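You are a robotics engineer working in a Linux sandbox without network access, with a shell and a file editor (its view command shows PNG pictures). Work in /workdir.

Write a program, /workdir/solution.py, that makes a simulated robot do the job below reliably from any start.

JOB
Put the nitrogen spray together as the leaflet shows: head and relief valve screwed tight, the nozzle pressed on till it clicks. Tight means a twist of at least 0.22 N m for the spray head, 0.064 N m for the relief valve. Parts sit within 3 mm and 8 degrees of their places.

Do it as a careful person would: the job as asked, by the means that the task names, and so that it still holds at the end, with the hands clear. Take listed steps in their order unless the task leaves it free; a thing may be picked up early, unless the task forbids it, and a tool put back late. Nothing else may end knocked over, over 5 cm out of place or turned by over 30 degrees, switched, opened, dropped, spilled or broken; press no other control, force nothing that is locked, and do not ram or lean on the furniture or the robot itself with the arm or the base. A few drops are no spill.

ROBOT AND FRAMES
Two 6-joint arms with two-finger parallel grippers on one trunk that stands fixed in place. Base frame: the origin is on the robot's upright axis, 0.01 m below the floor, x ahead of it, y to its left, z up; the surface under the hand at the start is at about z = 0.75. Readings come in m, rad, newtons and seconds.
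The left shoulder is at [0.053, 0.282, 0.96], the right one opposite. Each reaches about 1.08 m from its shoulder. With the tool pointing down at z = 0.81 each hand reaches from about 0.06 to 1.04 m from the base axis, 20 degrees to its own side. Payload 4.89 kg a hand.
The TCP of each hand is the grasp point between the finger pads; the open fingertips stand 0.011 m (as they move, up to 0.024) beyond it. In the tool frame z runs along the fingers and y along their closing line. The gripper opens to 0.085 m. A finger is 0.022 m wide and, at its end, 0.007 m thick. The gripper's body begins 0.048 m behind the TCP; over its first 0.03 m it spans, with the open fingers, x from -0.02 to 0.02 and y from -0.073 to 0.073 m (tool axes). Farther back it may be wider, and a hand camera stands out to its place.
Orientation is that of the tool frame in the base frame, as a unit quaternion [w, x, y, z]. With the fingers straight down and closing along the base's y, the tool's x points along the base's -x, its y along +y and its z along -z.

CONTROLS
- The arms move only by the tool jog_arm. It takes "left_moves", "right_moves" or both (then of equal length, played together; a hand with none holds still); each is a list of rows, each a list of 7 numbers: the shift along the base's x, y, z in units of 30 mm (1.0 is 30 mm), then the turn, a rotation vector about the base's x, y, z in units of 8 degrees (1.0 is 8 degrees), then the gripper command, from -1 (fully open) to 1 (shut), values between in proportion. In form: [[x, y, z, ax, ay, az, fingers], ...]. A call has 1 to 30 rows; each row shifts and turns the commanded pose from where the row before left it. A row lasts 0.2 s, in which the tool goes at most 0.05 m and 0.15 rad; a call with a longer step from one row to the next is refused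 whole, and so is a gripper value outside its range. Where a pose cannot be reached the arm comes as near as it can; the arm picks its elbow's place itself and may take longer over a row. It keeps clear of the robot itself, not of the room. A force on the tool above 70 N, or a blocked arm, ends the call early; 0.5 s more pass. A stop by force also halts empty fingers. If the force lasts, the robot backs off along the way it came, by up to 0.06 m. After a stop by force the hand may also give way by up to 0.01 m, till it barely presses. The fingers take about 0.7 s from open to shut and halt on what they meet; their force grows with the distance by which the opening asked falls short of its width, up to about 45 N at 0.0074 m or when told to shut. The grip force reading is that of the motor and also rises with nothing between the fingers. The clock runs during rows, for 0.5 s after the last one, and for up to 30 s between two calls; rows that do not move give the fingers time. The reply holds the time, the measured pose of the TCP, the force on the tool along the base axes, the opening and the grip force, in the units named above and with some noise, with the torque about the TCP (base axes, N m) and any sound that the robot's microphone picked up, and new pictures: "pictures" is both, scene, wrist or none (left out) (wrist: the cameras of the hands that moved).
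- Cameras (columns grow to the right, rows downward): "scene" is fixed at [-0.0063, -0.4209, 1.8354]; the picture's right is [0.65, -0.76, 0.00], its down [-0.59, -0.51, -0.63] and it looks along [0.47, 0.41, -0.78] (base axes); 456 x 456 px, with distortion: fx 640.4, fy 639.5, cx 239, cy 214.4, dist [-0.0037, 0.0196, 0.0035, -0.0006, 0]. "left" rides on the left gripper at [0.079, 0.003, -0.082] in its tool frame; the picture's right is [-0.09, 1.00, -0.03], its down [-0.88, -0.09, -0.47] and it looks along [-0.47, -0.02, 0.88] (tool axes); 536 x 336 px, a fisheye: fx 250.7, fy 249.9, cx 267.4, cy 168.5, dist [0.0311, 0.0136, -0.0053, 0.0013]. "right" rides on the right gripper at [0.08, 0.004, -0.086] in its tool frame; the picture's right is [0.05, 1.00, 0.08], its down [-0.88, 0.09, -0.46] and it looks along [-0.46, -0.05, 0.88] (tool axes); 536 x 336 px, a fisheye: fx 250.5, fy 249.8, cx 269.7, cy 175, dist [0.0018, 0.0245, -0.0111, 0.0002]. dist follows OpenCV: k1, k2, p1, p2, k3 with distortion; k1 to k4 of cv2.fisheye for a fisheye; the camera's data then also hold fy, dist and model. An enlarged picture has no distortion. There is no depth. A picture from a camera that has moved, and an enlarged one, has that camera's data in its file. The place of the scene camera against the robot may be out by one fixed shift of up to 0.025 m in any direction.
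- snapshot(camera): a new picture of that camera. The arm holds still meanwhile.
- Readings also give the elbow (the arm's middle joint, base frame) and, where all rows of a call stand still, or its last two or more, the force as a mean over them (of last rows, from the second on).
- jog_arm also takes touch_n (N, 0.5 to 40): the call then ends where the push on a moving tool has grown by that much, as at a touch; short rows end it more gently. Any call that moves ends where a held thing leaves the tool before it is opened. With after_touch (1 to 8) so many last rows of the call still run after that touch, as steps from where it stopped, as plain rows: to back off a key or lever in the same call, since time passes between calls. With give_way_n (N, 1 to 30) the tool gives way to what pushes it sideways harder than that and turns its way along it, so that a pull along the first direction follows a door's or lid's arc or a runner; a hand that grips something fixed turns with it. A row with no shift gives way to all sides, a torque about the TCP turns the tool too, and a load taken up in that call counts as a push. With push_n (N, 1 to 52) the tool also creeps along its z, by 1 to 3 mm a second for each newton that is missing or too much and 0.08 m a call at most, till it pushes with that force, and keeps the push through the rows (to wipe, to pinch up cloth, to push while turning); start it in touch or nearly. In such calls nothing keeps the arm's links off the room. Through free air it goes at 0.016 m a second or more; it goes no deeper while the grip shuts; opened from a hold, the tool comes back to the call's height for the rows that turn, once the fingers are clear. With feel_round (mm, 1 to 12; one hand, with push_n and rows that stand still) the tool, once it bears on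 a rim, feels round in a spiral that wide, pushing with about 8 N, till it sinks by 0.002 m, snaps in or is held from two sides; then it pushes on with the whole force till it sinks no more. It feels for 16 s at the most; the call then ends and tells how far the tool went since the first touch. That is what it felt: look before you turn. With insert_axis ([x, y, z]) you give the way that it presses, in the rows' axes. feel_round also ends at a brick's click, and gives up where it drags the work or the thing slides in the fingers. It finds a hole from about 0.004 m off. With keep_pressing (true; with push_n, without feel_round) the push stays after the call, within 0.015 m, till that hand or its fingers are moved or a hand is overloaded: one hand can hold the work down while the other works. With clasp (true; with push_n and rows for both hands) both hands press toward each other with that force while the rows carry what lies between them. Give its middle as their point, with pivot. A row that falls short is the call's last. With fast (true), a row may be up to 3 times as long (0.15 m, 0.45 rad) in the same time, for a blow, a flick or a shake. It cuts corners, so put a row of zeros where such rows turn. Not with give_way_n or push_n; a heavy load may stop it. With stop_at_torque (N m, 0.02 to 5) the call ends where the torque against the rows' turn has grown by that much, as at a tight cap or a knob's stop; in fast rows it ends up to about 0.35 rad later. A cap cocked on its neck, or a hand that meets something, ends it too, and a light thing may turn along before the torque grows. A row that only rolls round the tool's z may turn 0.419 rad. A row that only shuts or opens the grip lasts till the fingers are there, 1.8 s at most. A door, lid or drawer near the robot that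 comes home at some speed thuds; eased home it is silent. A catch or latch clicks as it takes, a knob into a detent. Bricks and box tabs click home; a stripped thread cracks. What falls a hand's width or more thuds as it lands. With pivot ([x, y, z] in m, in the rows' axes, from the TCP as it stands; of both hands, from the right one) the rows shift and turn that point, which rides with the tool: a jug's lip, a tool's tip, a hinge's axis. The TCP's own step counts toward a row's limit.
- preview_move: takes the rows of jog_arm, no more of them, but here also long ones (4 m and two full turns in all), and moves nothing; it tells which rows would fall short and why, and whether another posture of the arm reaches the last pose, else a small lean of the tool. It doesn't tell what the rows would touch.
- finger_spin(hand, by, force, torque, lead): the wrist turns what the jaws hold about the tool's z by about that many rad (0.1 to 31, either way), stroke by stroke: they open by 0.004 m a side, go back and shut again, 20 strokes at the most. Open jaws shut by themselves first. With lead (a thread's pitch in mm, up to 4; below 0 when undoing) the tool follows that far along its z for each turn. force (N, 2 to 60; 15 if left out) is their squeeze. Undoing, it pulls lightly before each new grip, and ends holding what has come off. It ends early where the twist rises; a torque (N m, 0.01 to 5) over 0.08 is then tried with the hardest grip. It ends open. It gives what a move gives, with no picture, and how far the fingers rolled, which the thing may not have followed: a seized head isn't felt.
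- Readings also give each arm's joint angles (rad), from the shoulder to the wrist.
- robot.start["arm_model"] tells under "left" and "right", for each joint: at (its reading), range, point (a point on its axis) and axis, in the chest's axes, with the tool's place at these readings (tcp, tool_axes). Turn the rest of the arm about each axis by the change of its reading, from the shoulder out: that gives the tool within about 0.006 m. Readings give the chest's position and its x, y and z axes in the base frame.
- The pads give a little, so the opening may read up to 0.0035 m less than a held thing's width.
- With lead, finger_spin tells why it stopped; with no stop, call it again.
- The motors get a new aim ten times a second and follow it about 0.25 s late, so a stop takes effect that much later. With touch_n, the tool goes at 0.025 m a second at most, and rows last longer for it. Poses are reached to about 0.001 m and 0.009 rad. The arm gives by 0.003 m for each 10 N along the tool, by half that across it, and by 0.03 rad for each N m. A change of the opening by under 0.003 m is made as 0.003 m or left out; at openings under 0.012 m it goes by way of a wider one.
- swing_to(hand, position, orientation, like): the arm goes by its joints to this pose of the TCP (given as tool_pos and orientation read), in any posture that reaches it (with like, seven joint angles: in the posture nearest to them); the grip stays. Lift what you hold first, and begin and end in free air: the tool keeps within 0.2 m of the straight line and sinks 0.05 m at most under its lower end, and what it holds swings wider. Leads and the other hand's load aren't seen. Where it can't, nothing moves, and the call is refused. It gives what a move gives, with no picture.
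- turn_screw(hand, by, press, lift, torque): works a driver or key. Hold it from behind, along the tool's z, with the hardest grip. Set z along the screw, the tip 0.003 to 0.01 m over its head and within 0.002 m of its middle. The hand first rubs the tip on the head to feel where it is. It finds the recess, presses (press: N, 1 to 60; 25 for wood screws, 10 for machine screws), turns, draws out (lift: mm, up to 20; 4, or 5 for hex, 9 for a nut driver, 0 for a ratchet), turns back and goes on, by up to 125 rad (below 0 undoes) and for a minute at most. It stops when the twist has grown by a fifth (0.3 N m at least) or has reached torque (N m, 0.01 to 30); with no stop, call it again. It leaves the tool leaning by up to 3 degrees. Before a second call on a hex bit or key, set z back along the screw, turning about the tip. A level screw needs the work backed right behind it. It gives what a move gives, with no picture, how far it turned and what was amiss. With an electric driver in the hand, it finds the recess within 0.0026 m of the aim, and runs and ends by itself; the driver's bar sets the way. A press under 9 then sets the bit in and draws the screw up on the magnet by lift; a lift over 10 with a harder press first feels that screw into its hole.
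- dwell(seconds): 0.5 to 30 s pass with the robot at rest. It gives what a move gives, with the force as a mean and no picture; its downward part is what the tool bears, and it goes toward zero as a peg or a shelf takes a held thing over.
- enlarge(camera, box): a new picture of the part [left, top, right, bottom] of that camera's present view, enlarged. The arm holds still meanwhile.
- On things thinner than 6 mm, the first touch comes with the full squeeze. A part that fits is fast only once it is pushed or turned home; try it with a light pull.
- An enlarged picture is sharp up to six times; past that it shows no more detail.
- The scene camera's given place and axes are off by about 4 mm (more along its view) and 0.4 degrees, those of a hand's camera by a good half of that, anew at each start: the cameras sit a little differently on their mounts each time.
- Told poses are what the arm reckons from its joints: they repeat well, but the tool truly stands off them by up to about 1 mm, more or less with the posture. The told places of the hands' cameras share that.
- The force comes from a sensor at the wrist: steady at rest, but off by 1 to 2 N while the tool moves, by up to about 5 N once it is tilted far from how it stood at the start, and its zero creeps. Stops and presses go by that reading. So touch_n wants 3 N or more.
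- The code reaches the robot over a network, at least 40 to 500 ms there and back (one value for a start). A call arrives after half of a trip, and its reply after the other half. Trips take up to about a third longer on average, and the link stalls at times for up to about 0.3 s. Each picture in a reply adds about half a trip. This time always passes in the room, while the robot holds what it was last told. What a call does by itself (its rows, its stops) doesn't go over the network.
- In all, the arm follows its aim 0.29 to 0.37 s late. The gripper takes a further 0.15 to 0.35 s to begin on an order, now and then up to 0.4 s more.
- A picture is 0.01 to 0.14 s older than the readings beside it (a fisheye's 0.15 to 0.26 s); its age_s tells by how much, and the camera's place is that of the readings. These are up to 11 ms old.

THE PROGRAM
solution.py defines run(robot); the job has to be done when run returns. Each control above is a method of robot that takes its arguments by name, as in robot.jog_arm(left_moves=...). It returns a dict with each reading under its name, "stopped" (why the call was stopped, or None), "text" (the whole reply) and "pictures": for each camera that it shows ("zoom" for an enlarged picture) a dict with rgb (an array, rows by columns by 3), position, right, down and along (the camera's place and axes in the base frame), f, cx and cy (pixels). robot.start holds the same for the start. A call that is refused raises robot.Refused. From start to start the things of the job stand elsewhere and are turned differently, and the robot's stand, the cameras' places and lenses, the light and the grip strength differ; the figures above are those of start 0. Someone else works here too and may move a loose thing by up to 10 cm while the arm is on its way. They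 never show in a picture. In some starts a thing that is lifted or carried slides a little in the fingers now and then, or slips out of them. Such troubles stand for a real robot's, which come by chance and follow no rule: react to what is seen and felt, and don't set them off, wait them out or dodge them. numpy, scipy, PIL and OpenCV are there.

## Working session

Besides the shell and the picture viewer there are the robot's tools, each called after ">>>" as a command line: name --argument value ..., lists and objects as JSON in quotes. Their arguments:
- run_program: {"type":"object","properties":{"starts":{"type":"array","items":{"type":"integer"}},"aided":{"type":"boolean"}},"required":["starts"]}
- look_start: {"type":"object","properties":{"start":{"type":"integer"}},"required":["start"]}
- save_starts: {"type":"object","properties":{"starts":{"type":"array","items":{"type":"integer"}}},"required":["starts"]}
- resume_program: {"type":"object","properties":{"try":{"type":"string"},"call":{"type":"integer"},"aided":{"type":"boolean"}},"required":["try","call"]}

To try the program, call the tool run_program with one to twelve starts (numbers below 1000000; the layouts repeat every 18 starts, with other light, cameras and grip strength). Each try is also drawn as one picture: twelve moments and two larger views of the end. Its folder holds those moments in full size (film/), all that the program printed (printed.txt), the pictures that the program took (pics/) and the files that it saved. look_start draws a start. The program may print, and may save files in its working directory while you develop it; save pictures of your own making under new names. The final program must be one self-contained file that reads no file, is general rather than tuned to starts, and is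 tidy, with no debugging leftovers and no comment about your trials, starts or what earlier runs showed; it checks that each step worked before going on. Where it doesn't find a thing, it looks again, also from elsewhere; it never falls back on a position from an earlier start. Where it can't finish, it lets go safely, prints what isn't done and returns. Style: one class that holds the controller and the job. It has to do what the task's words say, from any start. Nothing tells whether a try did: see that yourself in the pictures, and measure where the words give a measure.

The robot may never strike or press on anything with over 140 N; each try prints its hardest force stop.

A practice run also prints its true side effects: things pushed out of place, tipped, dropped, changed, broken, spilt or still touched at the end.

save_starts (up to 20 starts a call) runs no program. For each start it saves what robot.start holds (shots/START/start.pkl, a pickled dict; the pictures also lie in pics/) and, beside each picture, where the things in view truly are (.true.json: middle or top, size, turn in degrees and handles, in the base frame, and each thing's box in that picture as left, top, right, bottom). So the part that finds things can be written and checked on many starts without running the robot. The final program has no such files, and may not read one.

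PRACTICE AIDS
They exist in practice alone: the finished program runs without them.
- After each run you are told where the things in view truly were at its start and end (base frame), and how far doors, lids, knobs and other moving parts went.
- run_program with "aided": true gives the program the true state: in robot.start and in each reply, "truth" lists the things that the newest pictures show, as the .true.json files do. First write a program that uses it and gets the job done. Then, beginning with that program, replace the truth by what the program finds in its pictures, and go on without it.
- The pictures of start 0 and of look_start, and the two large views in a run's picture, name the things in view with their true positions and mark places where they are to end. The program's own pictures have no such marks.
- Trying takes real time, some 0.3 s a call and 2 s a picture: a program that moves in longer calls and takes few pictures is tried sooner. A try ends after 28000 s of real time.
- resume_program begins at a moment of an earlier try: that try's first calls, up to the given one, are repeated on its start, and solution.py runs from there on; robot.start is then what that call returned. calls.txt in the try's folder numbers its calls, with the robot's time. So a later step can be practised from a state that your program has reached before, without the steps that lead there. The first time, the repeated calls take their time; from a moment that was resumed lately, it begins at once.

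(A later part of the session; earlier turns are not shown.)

View /workdir/view/m_scene0.png

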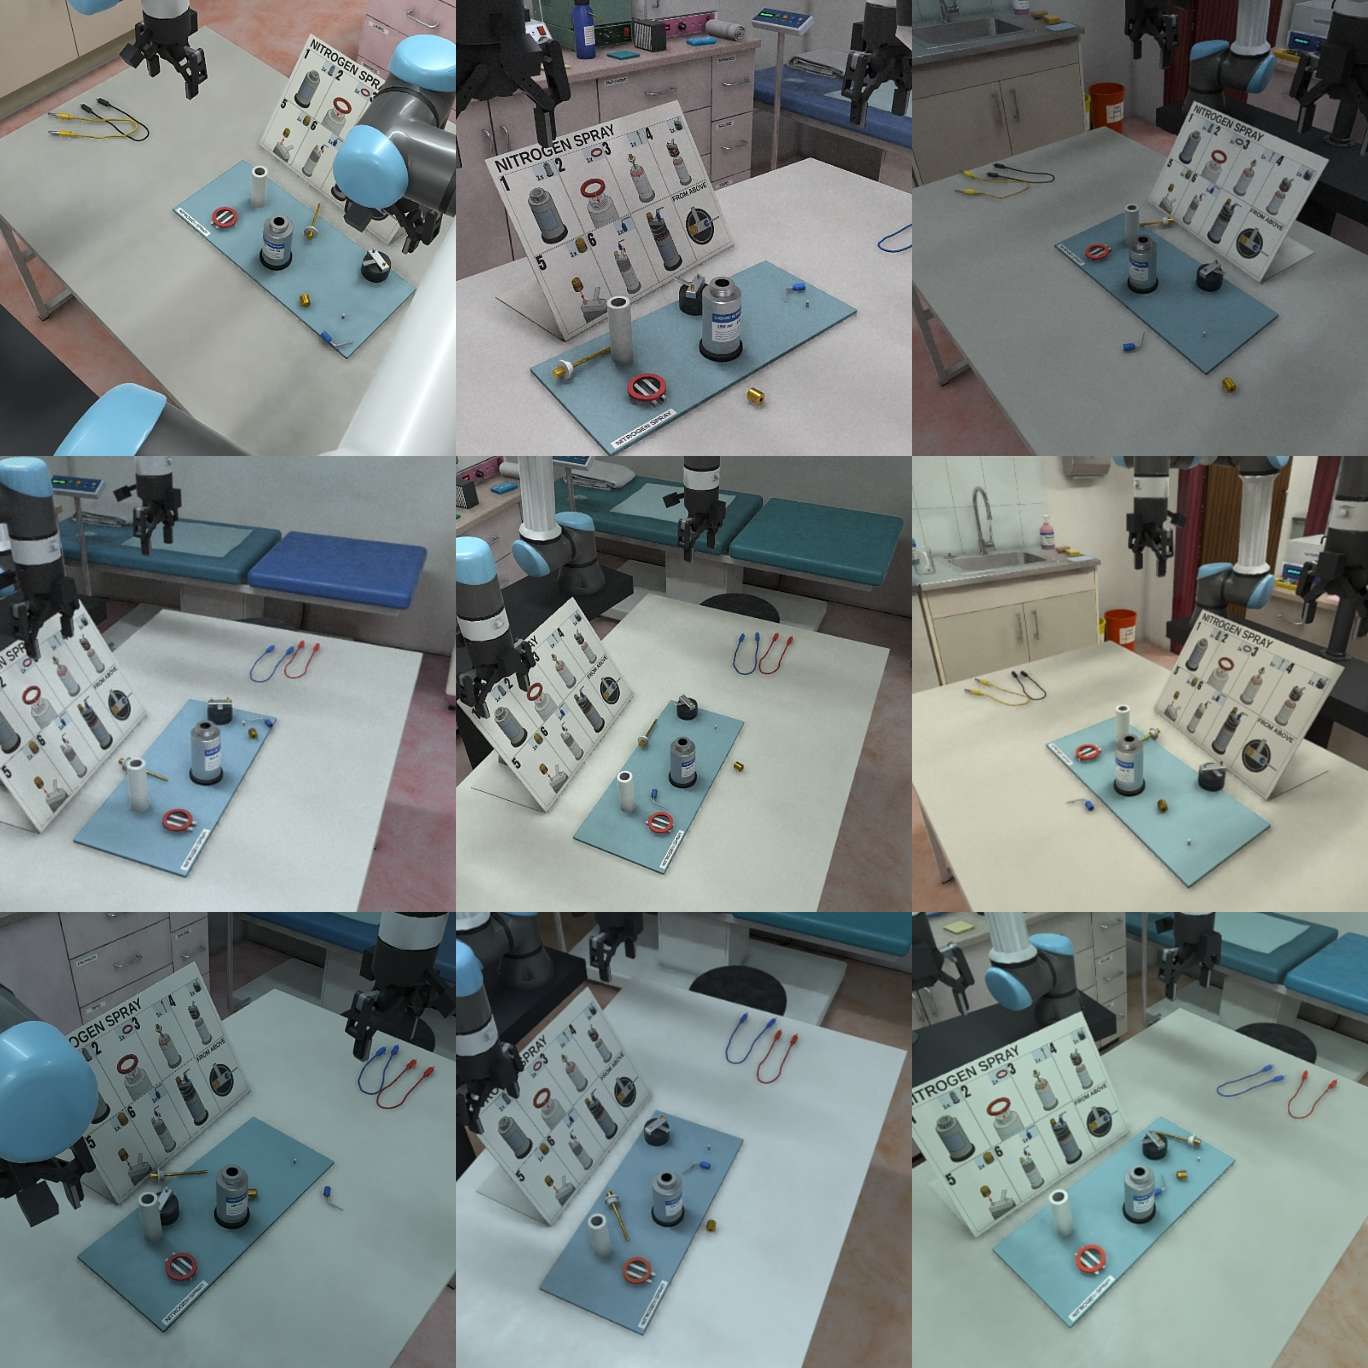

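View /workdir/view/m_scene1.png

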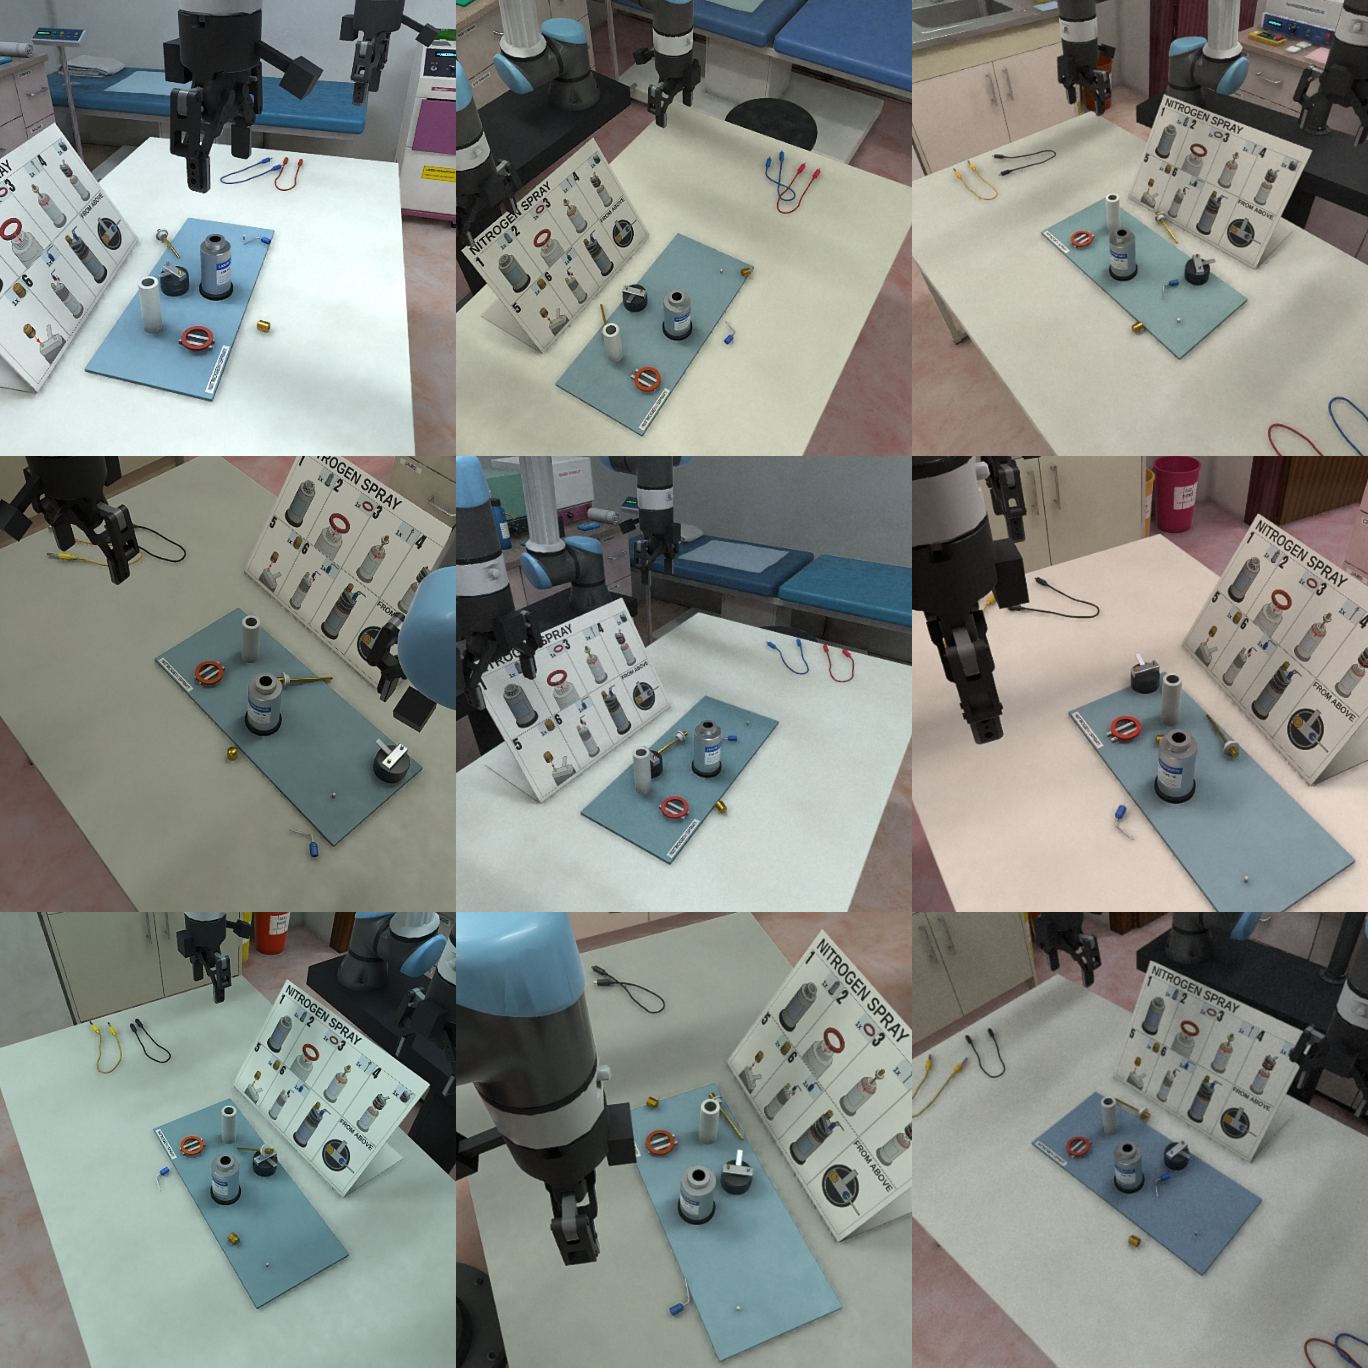

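```bash
cd /workdir; cat > solution.py <<'E'
def run(robot):
    for b in [[20,95,290,365],[40,160,130,250],[105,150,195,240],[160,115,250,205],[75,245,165,335],[130,205,220,295],[195,180,285,270],[205,260,275,330],[90,325,170,405],[155,355,225,425],[270,370,330,430],[315,265,375,325],[220,270,320,370]]:
        r=robot.enlarge(camera='scene',box=b)
    print(r['text'])
    print({k:(v if k!='rgb' else v.shape) for k,v in r['pictures']['zoom'].items()})
    print(r.keys())
    print(r.get('truth'))
E
```

```text
(no output)
```

>>> run_program --starts '[1]' --aided true

```text
start 1: the program ran to its end; ended at 3 s after 13 calls; force stops 0; side effects: none; picture: runs/003_start1/film.png
truly, at the start (base frame, m): sealing ring middle [0.61, 0.147, 0.751], turned -96.0 degrees; dip tube middle [0.711, 0.182, 0.75], turned -170.0 degrees; spray head middle [0.738, -0.026, 0.767], turned -54.0 degrees; relief valve middle [0.516, 0.036, 0.742], turned 8.0 degrees; spray nozzle middle [0.661, -0.179, 0.745], turned 153.0 degrees; spray canister middle [0.624, 0.007, 0.798], turned -87.0 degrees; blue lead middle [0.681, -0.508, 0.736]; nitrogen spray board middle [0.662, 0.009, 0.785], turned -87.0 degrees; black lead middle [0.644, 0.521, 0.736]
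truly, at the end (base frame, m): sealing ring middle [0.61, 0.147, 0.751], turned -96.0 degrees; dip tube middle [0.711, 0.182, 0.75], turned -170.0 degrees; spray head middle [0.738, -0.026, 0.767], turned -54.0 degrees; relief valve middle [0.516, 0.036, 0.742], turned 8.0 degrees; spray nozzle middle [0.661, -0.179, 0.745], turned 153.0 degrees; spray canister middle [0.624, 0.007, 0.798], turned -87.0 degrees; blue lead middle [0.681, -0.508, 0.736]; nitrogen spray board middle [0.662, 0.009, 0.785], turned -87.0 degrees; black lead middle [0.644, 0.521, 0.736]
4.55 times; it has an f, cx and cy of its own
{'position': array([0.0494, 0.4943, 1.3335]), 'right': array([-0.6028, -0.7979,  0.    ]), 'down': array([-0.3824,  0.2889, -0.8777]), 'along': array([ 0.7003, -0.5291, -0.4793]), 'f': 2911.7, 'cx': 99.3, 'cy': -129.0, 'age_s': 0.07, 'rgb': (456, 456, 3)}
dict_keys(['stopped', 'text', '4.55 times; it has an f, cx and cy of its own', 'truth', 'pictures'])
[{'name': 'sealing ring', 'centre': [0.61, 0.147, 0.751], 'size': [0.052, 0.052, 0.005], 'yaw': -96.0, 'tilt': 0, 'foot_top_z': [0.748, 0.753]}, {'name': 'dip tube', 'centre': [0.711, 0.182, 0.75], 'size': [0.028, 0.028, 0.11], 'yaw': -170.0, 'tilt': 83, 'foot_top_z': [0.729, 0.771]}, {'name': 'spray head', 'centre': [0.738, -0.026, 0.767], 'size': [0.053, 0.063, 0.053], 'yaw': -54.0, 'tilt': 0, 'foot_top_z': [0.741, 0.794]}, {'name': 'relief valve', 'centre': [0.516, 0.036, 0.742], 'size': [0.017, 0.017, 0.021], 'yaw': 8.0, 'tilt': 92, 'foot_top_z': [0.733, 0.75]}, {'name': 'spray nozzle', 'centre': [0.661, -0.179, 0.745], 'size': [0.041, 0.012, 0.045], 'yaw': 153.0, 'tilt': 90, 'foot_top_z': [0.736, 0.754]}, {'name': 'spray canister', 'centre': [0.624, 0.007, 0.798], 'size': [0.064, 0.064, 0.115], 'yaw': -87.0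, 'tilt': 0, 'foot_top_z': [0.741, 0.855]}, {'name': 'blue lead', 'centre': [0.681, -0.508, 0.736], 'corners': [[0.663, -0.591, 0.74], [0.707, -0.589, 0.74], [0.693, -0.439, 0.735], [0.662, -0.44, 0.735]], 'top_z': 0.74}, {'name': 'nitrogen spray board', 'centre': [0.662, 0.009, 0.785], 'size': [0.474, 0.208, 0.104], 'yaw': -87.0, 'tilt': 0, 'foot_top_z': [0.733, 0.837]}, {'name': 'black lead', 'centre': [0.644, 0.521, 0.736], 'corners': [[0.638, 0.451, 0.735], [0.668, 0.458, 0.735], [0.651, 0.609, 0.74], [0.628, 0.598, 0.74]], 'top_z': 0.74}]
```

```bash
cd /workdir; ls runs/003_start1 runs/003_start1/pics; cat runs/003_start1/calls.txt; cat > dev/tile.py <<'E'
import sys
from PIL import Image, ImageDraw
import os
out=sys.argv[1]; n=int(sys.argv[2]); fs=sys.argv[3:]
ims=[Image.open(f).convert('RGB') for f in fs]
sc=float(os.environ.get('SC',1))
ims=[i.resize((int(i.width*sc),int(i.height*sc)),Image.LANCZOS) for i in ims]
w=max(i.width for i in ims);h=max(i.height for i in ims)
M=Image.new('RGB',(w*n,h*((len(ims)+n-1)//n)))
for k,i in enumerate(ims):
    M.paste(i,(k%n*w,k//n*h)); ImageDraw.Draw(M).text((k%n*w+3,k//n*h+2),fs[k].replace('runs/','').replace('pics/','').replace('.png',''),fill=(255,255,0))
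M.save(out)
E
python3 dev/tile.py view/a.png 3 $(ls runs/003_start1/pics/*zoom*.png | head -7);python3 dev/tile.py view/b.png 3 $(ls runs/003_start1/pics/*zoom*.png | tail -6)
```

```text
runs/003_start1:
calls.txt
film
film.png
pics
printed.txt
solution.py

runs/003_start1/pics:
000_left.json
000_left.png
000_right.json
000_right.png
000_scene.json
000_scene.png
001_zoom.json
001_zoom.png
002_zoom.json
002_zoom.png
003_zoom.json
003_zoom.png
004_zoom.json
004_zoom.png
005_zoom.json
005_zoom.png
006_zoom.json
006_zoom.png
007_zoom.json
007_zoom.png
008_zoom.json
008_zoom.png
009_zoom.json
009_zoom.png
010_zoom.json
010_zoom.png
011_zoom.json
011_zoom.png
012_zoom.json
012_zoom.png
013_zoom.json
013_zoom.png
1 0.1 s enlarge
2 0.3 s enlarge
3 0.6 s enlarge
4 0.8 s enlarge
5 1.1 s enlarge
6 1.3 s enlarge
7 1.6 s enlarge
8 1.8 s enlarge
9 2.0 s enlarge
10 2.3 s enlarge
11 2.5 s enlarge
12 2.8 s enlarge
13 3.0 s enlarge
```

View /workdir/view/a.png

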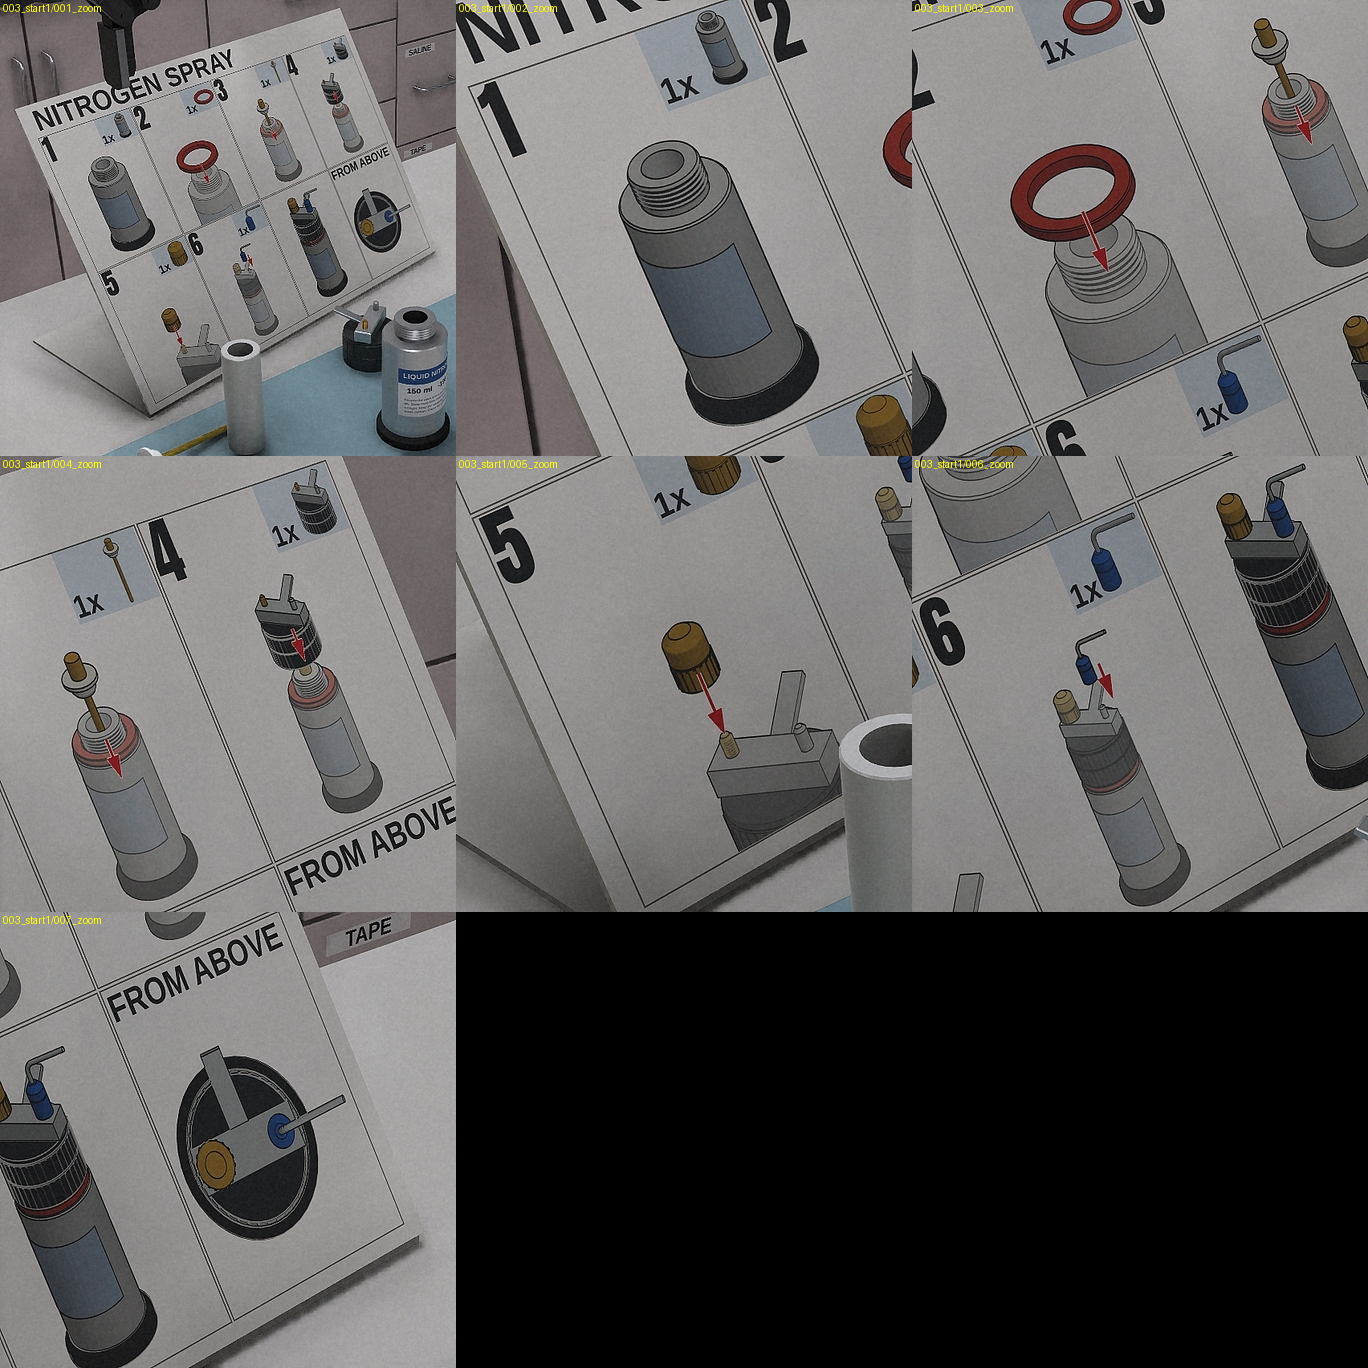

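View /workdir/view/b.png

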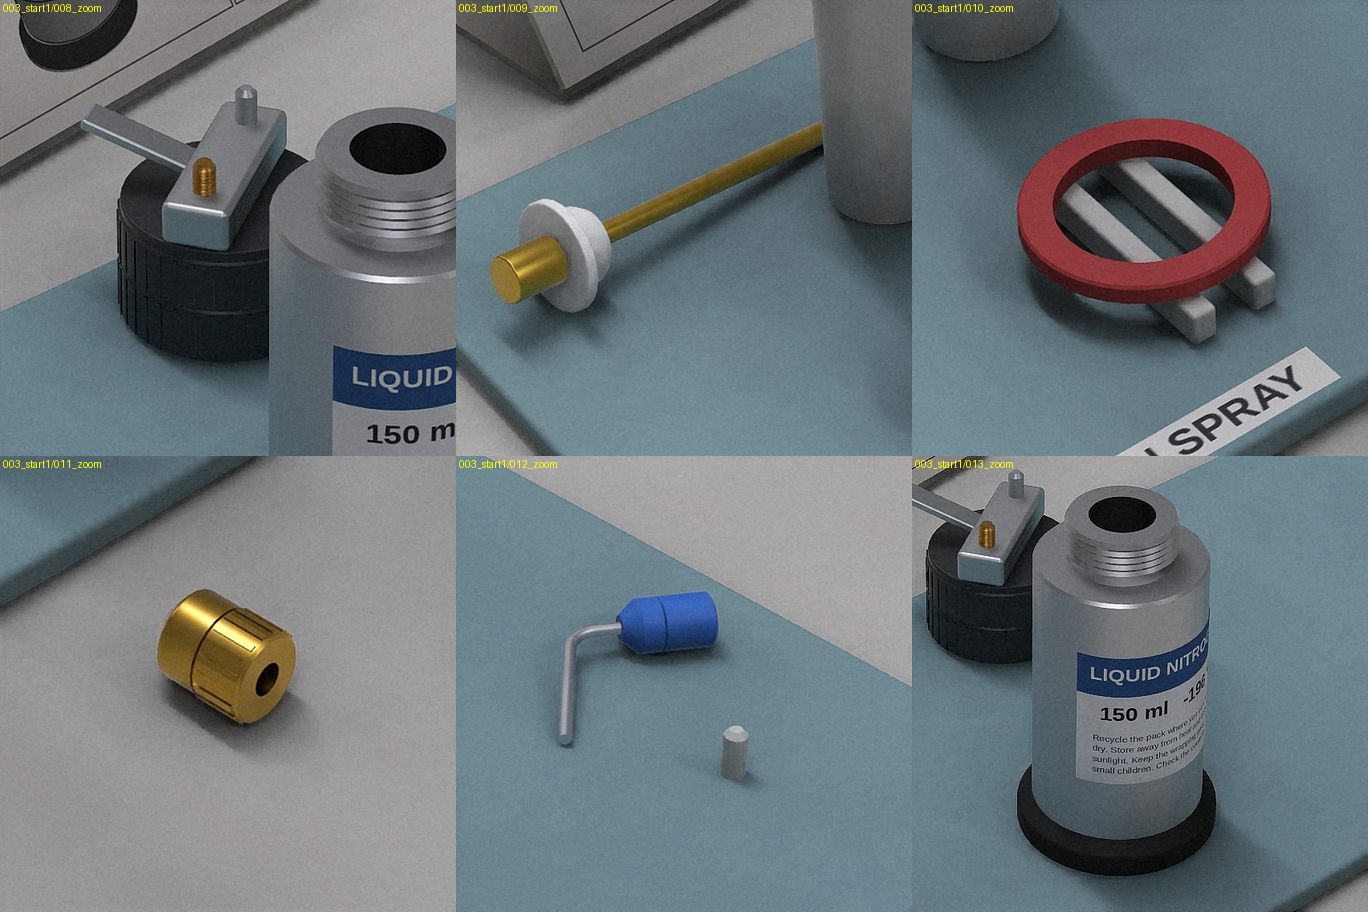

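```bash
cd /workdir; cat > dev/base.py <<'E'
import numpy as np, cv2, pickle, time
from scipy.spatial.transform import Rotation as Rot
np.set_printoptions(precision=4, suppress=True, linewidth=160)
UP=np.array([0,0,1.])
def unit(v):
    v=np.asarray(v,float); return v/np.linalg.norm(v)
def rot(v): return Rot.from_rotvec(v).as_matrix()
def rz(a): return rot(UP*a)
DOWN=np.diag([-1.,1,-1])
def hd(a): return np.array([np.cos(a),np.sin(a),0])
rad=np.radians
class B:
    def __init__(s,robot):
        s.r=robot; s.s=dict(robot.start); s.g={}
        for h in('left','right'):
            s.g[h]=1-2*min(.085,s.s[h+'_gripper_width'])/.085 if s.s[h+'_finger_force']<5 else 1
        s.T={}; s.up(robot.start); s.log=[]
    def up(s,r):
        s.s.update(r)
        for t in r.get('truth') or []: s.T[t['name']]=t
        return r
    def pose(s,h):
        q=s.s[h+'_orientation']; return np.array(s.s[h+'_tool_pos']),Rot.from_quat(q,scalar_first=True).as_matrix()
    def move(s,h,p,R=None,step=.04,ang=.13,**k):
        p0,R0=s.pose(h); R=R0 if R is None else R
        d=np.asarray(p)-p0; w=Rot.from_matrix(R@R0.T).as_rotvec()
        n=int(max(1,np.ceil(np.linalg.norm(d)/step),np.ceil(np.linalg.norm(w)/ang)))
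        row=[*(d/n/.03),*(w/n/rad(8)),s.g[h]]; row=[float(x) for x in row]
        while n>0:
            m=min(n,30); n-=m
            r=s.up(s.r.jog_arm(**{h+'_moves':[row]*m},**k))
            if r['stopped']: print('STOP',r['stopped']); break
        return r
    def grip(s,h,w,n=1):
        s.g[h]=float(np.clip(1-2*w/.085,-1,1))
        r=s.up(s.r.jog_arm(**{h+'_moves':[[0,0,0,0,0,0,s.g[h]]]*n}))
        print('grip',w,r[h+'_gripper_width'],r[h+'_finger_force'],r[h+'_contact_force'])
        return r
    def st(s,h,tag=''):
        p,R=s.pose(h); print(tag,'t',s.s['time_s'],p,'F',s.s[h+'_contact_force'],'T',s.s[h+'_wrist_torque'],'w',s.s[h+'_gripper_width'],s.s[h+'_finger_force'])
    def snap(s,c):
        r=s.up(s.r.snapshot(camera=c)); s.rec(c,r['pictures'][c]); return r['pictures'][c]
    def rec(s,c,pic):
        s.log.append(dict(cam=c,pic=pic,state={k:v for k,v in s.s.items() if k not in('pictures',)},T=dict(s.T)))
    def save(s): pickle.dump(s.log,open('log.pkl','wb'))
    def cam(s,c):
        p=dict(s.r.start['pictures'][c]) if c in s.r.start.get('pictures',{}) else None
        if not hasattr(s,'mount'): s.mount={}
        if c not in s.mount:
            if p is None or c!='scene': p=s.snap(c)
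            if c=='scene': s.mount[c]=(p,None,None)
            else:
                t,R=s.pose(c); s.mount[c]=(p,R.T@(p['position']-t),R.T@np.array([p['right'],p['down'],p['along']]).T)
        p,o,M=s.mount[c]
        if c=='scene': return p,np.array(p['position']),np.array([p['right'],p['down'],p['along']]).T
        t,R=s.pose(c); return p,t+R@o,R@M
    def zoom(s,c,X,size):
        p,o,M=s.cam(c); v=(np.asarray(X)-o)@M
        K=np.array([[p['f'],0,p['cx']],[0,p['fy'],p['cy']],[0,0,1]])
        if p['model']=='fisheye': uv=cv2.fisheye.projectPoints(v.reshape(1,1,3),np.zeros(3),np.zeros(3),K,np.array(p['dist'],float))[0].ravel()
        else: uv=cv2.projectPoints(v.reshape(1,1,3),np.zeros(3),np.zeros(3),K,np.array(p['dist'],float))[0].ravel()
        H,W=p['rgb'].shape[:2]
        a=min(max(size/2/np.linalg.norm(v)*p['f'],10),H/2-1)
        uv=np.clip(uv,[a,a],[W-a,H-a])
        box=[int(uv[0]-a),int(uv[1]-a),int(uv[0]+a),int(uv[1]+a)]
        r=s.up(s.r.enlarge(camera=c,box=box))
        z=r['pictures']['zoom']; z['box']=box; s.rec(c,z); return z
E
cat > dev/e1.py <<'E'
def run(robot):
    import os
    print(os.getcwd(), os.path.exists('/workdir/dev/base.py'))
    b=B(robot); h='left'
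    c=np.array(b.T['spray canister']['centre']); top=c.copy(); top[2]=b.T['spray canister']['foot_top_z'][1]
    tgt=top+[0,0,.12]
    r=b.move(h,tgt,DOWN); print(r['text']); print(tgt); print(r.keys())
    r=b.up(robot.dwell(seconds=.5)); b.st(h)
    r=robot.snapshot(camera=h); print(r['text'], r.keys())
    b.move(h,tgt,DOWN); b.st(h)
    z=b.zoom(h,top,.1); print({k:(v if k!='rgb' else v.shape) for k,v in z.items()}, b.cam(h)[1:])
    for box in ([0,0,536,336],[100,20,436,230],[0,0,100,100],[200,100,290,156],[200,100,240,180]):
        r=robot.enlarge(camera=h,box=box); z=r['pictures']['zoom']; print(r['text'],{k:(v if k!='rgb' else v.shape) for k,v in z.items()})
    b.zoom('scene',tgt+[0,0,.06],.3)
    for w in (.06,.04,.02,.01,0,.085):
        b.grip(h,w); b.st(h); b.zoom(h,b.pose(h)[0],.1)
    b.move(h,top-[0,0,.03],DOWN,touch_n=8); b.st(h)
    b.grip(h,0); b.st(h)
    b.zoom('scene',top+[0,0,.03],.3)
    r=b.move(h,top-[0,0,.03],rz(-.2)@DOWN,ang=.02,stop_at_torque=.4); print(r['text'])
    b.snap('scene'); print(b.T['spray canister'])
    b.grip(h,.085)
    b.move(h,tgt,DOWN)
    b.save()
E
cat dev/base.py dev/e1.py > solution.py
```

```text
(no output)
```

>>> run_program --starts '[1]' --aided true

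```text
start 1: the program ran to its end; ended at 33 s after 31 calls; force stops 0; side effects: none; picture: runs/004_start1/film.png
truly, at the start (base frame, m): sealing ring middle [0.61, 0.147, 0.751], turned -96.0 degrees; dip tube middle [0.711, 0.182, 0.75], turned -170.0 degrees; spray head middle [0.738, -0.026, 0.767], turned -54.0 degrees; relief valve middle [0.516, 0.036, 0.742], turned 8.0 degrees; spray nozzle middle [0.661, -0.179, 0.745], turned 153.0 degrees; spray canister middle [0.624, 0.007, 0.798], turned -87.0 degrees; blue lead middle [0.681, -0.508, 0.736]; nitrogen spray board middle [0.662, 0.009, 0.785], turned -87.0 degrees; black lead middle [0.644, 0.521, 0.736]
truly, at the end (base frame, m): sealing ring middle [0.61, 0.147, 0.751], turned -96.0 degrees; dip tube middle [0.705, 0.181, 0.75], turned -171.0 degrees; spray head middle [0.738, -0.026, 0.767], turned -54.0 degrees; relief valve middle [0.516, 0.036, 0.742], turned 8.0 degrees; spray nozzle middle [0.661, -0.179, 0.745], turned 153.0 degrees; spray canister middle [0.624, 0.007, 0.798], turned -99.0 degrees; nitrogen spray board middle [0.662, 0.009, 0.785], turned -87.0 degrees; nitrogen spray leaflet middle [0.915, -0.002, 0.862], turned -79.0 degrees; blue lead middle [0.681, -0.508, 0.736]
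an f, cx and cy of its own {'position': array([0.5428, 0.0116, 1.0593]), 'right': array([-0.0399,  0.9992,  0.0092]), 'down': array([0.8833, 0.0309, 0.4677]), 'along': array([ 0.4671,  0.0268, -0.8839]), 'f': 1179.6, 'cx': 437.6, 'cy': 560.7, 'age_s': 0.221, 'rgb': (536, 536, 3)}
6.25 times; it has an f, cx and cy of its own {'position': array([0.5428, 0.0116, 1.0593]), 'right': array([-0.0399,  0.9992,  0.0092]), 'down': array([0.8833, 0.031 , 0.4678]), 'along': array([ 0.4671,  0.0268, -0.8839]), 'f': 1316.8, 'cx': 616.4, 'cy': 518.7, 'age_s': 0.228, 'rgb': (536, 536, 3)}
grip 0.06 0.0604 0.0 [0.7, 0.8, 0.0]
 t 8.5 [0.6237 0.007  0.975 ] F [0.7, 0.8, 0.0] T [-0.12, 0.11, 0.0] w 0.0604 0.0
grip 0.04 0.0404 0.1 [0.4, 0.7, 0.2]
 t 10.1 [0.6237 0.007  0.9749] F [0.4, 0.7, 0.2] T [-0.11, 0.07, 0.0] w 0.0404 0.1
grip 0.02 0.0204 0.1 [0.4, 0.7, -0.1]
 t 12.0 [0.6237 0.007  0.9749] F [0.4, 0.7, -0.1] T [-0.12, 0.06, 0.0] w 0.0204 0.1
grip 0.01 0.0104 0.0 [0.6, 0.7, 0.1]
 t 13.6 [0.6237 0.007  0.975 ] F [0.6, 0.7, 0.1] T [-0.1, 0.09, 0.0] w 0.0104 0.0
grip 0 0.0 29.5 [1.0, 0.8, 0.0]
 t 15.2 [0.6237 0.007  0.9749] F [1.0, 0.8, 0.0] T [-0.12, 0.14, 0.0] w 0.0 29.5
grip 0.085 0.0852 0.0 [0.6, 0.6, -0.1]
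 t 17.3 [0.6237 0.007  0.975 ] F [0.6, 0.6, -0.1] T [-0.09, 0.1, 0.0] w 0.0852 0.0
 t 24.3 [0.624  0.007  0.8254] F [-0.1, 0.3, 0.1] T [-0.05, -0.01, -0.01] w 0.0852 0.1
grip 0 0.0548 40.5 [0.5, 0.8, -0.3]
 t 26.6 [0.6239 0.0074 0.8254] F [0.5, 0.8, -0.3] T [-0.1, 0.09, 0.0] w 0.0548 40.5
time_s: 29.9
left_tool_pos: [0.6244, 0.0069, 0.8253]
left_orientation: [0.001, 0.099, 0.995, -0.003]
left_contact_force: [0.0, -0.7, 0.3]
left_wrist_torque: [-0.08, 0.1, 0.0]
left_gripper_width: 0.0548
left_finger_force: 40.6
left_joint angles: [0.438, 0.672, 0.0, 1.51, 2.187, 1.566, 0.239]
left_elbow: [0.2971, 0.301, 1.292]
right_tool_pos: [0.6017, -0.2611, 1.0522]
right_orientation: [0.0, 0.0, 1.0, 0.0]
right_contact_force: [-0.4, 0.6, 0.4]
right_wrist_torque: [-0.07, -0.07, 0.0]
right_gripper_width: 0.0852
right_finger_force: 0.0
right_joint angles: [0.045, 0.155, 0.0, 1.635, 1.791, 1.571, 0.045]
right_elbow: [0.1251, -0.4098, 1.3801]
left joints allow a turn about the tool's z of: [3.142, -2.793]
chest position: [0.0001, 0.0003, 0.96]
chest axes: [[1.0, 0.0, 0.0], [0.0, 1.0, 0.0], [0.0, 0.0, 1.0]]
{'name': 'spray canister', 'centre': [0.624, 0.007, 0.798], 'size': [0.064, 0.064, 0.115], 'yaw': -99.0, 'tilt': 0, 'foot_top_z': [0.741, 0.855]}
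grip 0.085 0.0852 0.0 [0.6, 0.4, 0.4]
```

```bash
cd /workdir; head -42 runs/004_start1/printed.txt | cut -c1-600; ls runs/004_start1 runs/004_start1/pics | grep -v json | xargs;  SC=0.65 python3 dev/tile.py view/a.png 4 $(ls runs/004_start1/pics/*.png | tail -n +4)
```

```text
/workdir/runs/004_start1 True
time_s: 2.3
left_tool_pos: [0.6237, 0.0068, 0.9752]
left_orientation: [0.0, 0.0, 1.0, 0.001]
left_contact_force: [0.2, 0.8, 0.3]
left_wrist_torque: [-0.13, 0.04, 0.0]
left_gripper_width: 0.0852
left_finger_force: 0.0
left_joint angles: [0.44, 0.518, 0.0, 1.342, 1.859, 1.573, 0.44]
left_elbow: [0.248, 0.3241, 1.329]
right_tool_pos: [0.6016, -0.2612, 1.0523]
right_orientation: [0.0, 0.0, 1.0, 0.0]
right_contact_force: [-0.3, 0.3, 0.8]
right_wrist_torque: [-0.04, -0.05, 0.0]
right_gripper_width: 0.0852
right_finger_force: 0.1
right_joint angles: [0.045, 0.155, 0.0, 1.635, 1.791, 1.571, 0.045]
right_elbow: [0.1251, -0.4098, 1.3801]
left joints allow a turn about the tool's z of: [3.491, -2.618]
chest position: [0.0001, 0.0002, 0.96]
chest axes: [[1.0, -0.0001, 0.0], [0.0001, 1.0, 0.0], [0.0, 0.0, 1.0]]
[0.624 0.007 0.975]
dict_keys(['stopped', 'text', 'time_s', 'left_tool_pos', 'left_orientation', 'left_contact_force', 'left_wrist_torque', 'left_gripper_width', 'left_finger_force', 'left_joint angles', 'left_elbow', 'right_tool_pos', 'right_orientation', 'right_contact_force', 'right_wrist_torque', 'right_gripper_width', 'right_finger_force', 'right_joint angles', 'right_elbow', "left joints allow a turn about the tool's z of", 'chest position', 'chest axes', 'truth', 'pictures'])
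 t 3.5 [0.6237 0.007  0.9749] F [0.5, 0.5, 0.2] T [-0.08, 0.08, 0.0] w 0.0852 0.0
taken dict_keys(['stopped', 'text', 'taken', 'truth', 'pictures'])
 t 4.8 [0.6237 0.007  0.9749] F [0.2, 0.6, 0.1] T [-0.09, 0.04, 0.0] w 0.0852 0.0
{'position': array([0.5428, 0.0116, 1.0593]), 'right': array([-0.0399,  0.9992,  0.0092]), 'down': array([0.8833, 0.031 , 0.4677]), 'along': array([ 0.4671,  0.0268, -0.8839]), 'f': 1122.9, 'cx': 325.7, 'cy': 401.4, 'age_s': 0.228, 'rgb': (536, 536, 3), 'box': [215, 106, 311, 202]} (array([0.5428, 0.0116, 1.0593]), array([[-0.0399,  0.8833,  0.4671],
       [ 0.9992,  0.031 ,  0.0268],
       [ 0.0092,  0.4677, -0.8839]]))
0.59 times; it has an f, cx and cy of its own {'position': array([0.5428, 0.0116, 1.0593]), 'right': array([-0.0399,  0.9992,  0.0092]), 'down': array([0.8833, 0.031 , 0.4678]), 'along': array([ 0.4671,  0.0268, -0.8839]), 'f': 125.0, 'cx': 267.8, 'cy': 267.8, 'age_s': 0.244, 'rgb': (536, 536, 3)}
1.14 times; it has an f, cx and cy of its own {'position': array([0.5428, 0.0116, 1.0593]), 'right': array([-0.0398,  0.9992,  0.0092]), 'down': array([0.8833, 0.0309, 0.4677]), 'along': array([ 0.4671,  0.0268, -0.8839]), 'f': 239.1, 'cx': 279.3, 'cy': 358.6, 'age_s': 0.229, 'rgb': (536, 536, 3)}
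1.51 times; it has an f, cx and cy of its own {'position': array([0.5428, 0.0116, 1.0593]), 'right': array([-0.0399,  0.9992,  0.0092]), 'down': array([0.8833, 0.031 , 0.4677]), 'along': array([ 0.4671,  0.0268, -0.8839]), 'f': 318.2, 'cx': 682.1, 'cy': 682.1, 'age_s': 0.225, 'rgb': (536, 536, 3)}
5.60 times; it has an f, cx and cy of its own {'position': array([0.5428, 0.0116, 1.0593]), 'right': array([-0.0399,  0.9992,  0.0092]), 'down': array([0.8833, 0.0309, 0.4677]), 'along': array([ 0.4671,  0.0268, -0.8839]), 'f': 1179.6, 'cx': 437.6, 'cy': 560.7, 'age_s': 0.221, 'rgb': (536, 536, 3)}
6.25 times; it has an f, cx and cy of its own {'position': array([0.5428, 0.0116, 1.0593]), 'right': array([-0.0399,  0.9992,  0.0092]), 'down': array([0.8833, 0.031 , 0.4678]), 'along': array([ 0.4671,  0.0268, -0.8839]), 'f': 1316.8, 'cx': 616.4, 'cy': 518.7, 'age_s': 0.228, 'rgb': (536, 536, 3)}
grip 0.06 0.0604 0.0 [0.7, 0.8, 0.0]
 t 8.5 [0.6237 0.007  0.975 ] F [0.7, 0.8, 0.0] T [-0.12, 0.11, 0.0] w 0.0604 0.0
grip 0.04 0.0404 0.1 [0.4, 0.7, 0.2]
 t 10.1 [0.6237 0.007  0.9749] F [0.4, 0.7, 0.2] T [-0.11, 0.07, 0.0] w 0.0404 0.1
grip 0.02 0.0204 0.1 [0.4, 0.7, -0.1]
 t 12.0 [0.6237 0.007  0.9749] F [0.4, 0.7, -0.1] T [-0.12, 0.06, 0.0] w 0.0204 0.1
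grip 0.01 0.0104 0.0 [0.6, 0.7, 0.1]
 t 13.6 [0.6237 0.007  0.975 ] F [0.6, 0.7, 0.1] T [-0.1, 0.09, 0.0] w 0.0104 0.0
runs/004_start1: calls.txt film film.png log.pkl pics printed.txt solution.py runs/004_start1/pics: 000_left.png 000_right.png 000_scene.png 003_left.png 005_left.png 006_zoom.png 008_zoom.png 009_zoom.png 010_zoom.png 011_zoom.png 012_zoom.png 013_zoom.png 015_zoom.png 017_zoom.png 020_zoom.png 022_zoom.png 024_zoom.png 027_zoom.png 031_zoom.png 034_scene.png
```

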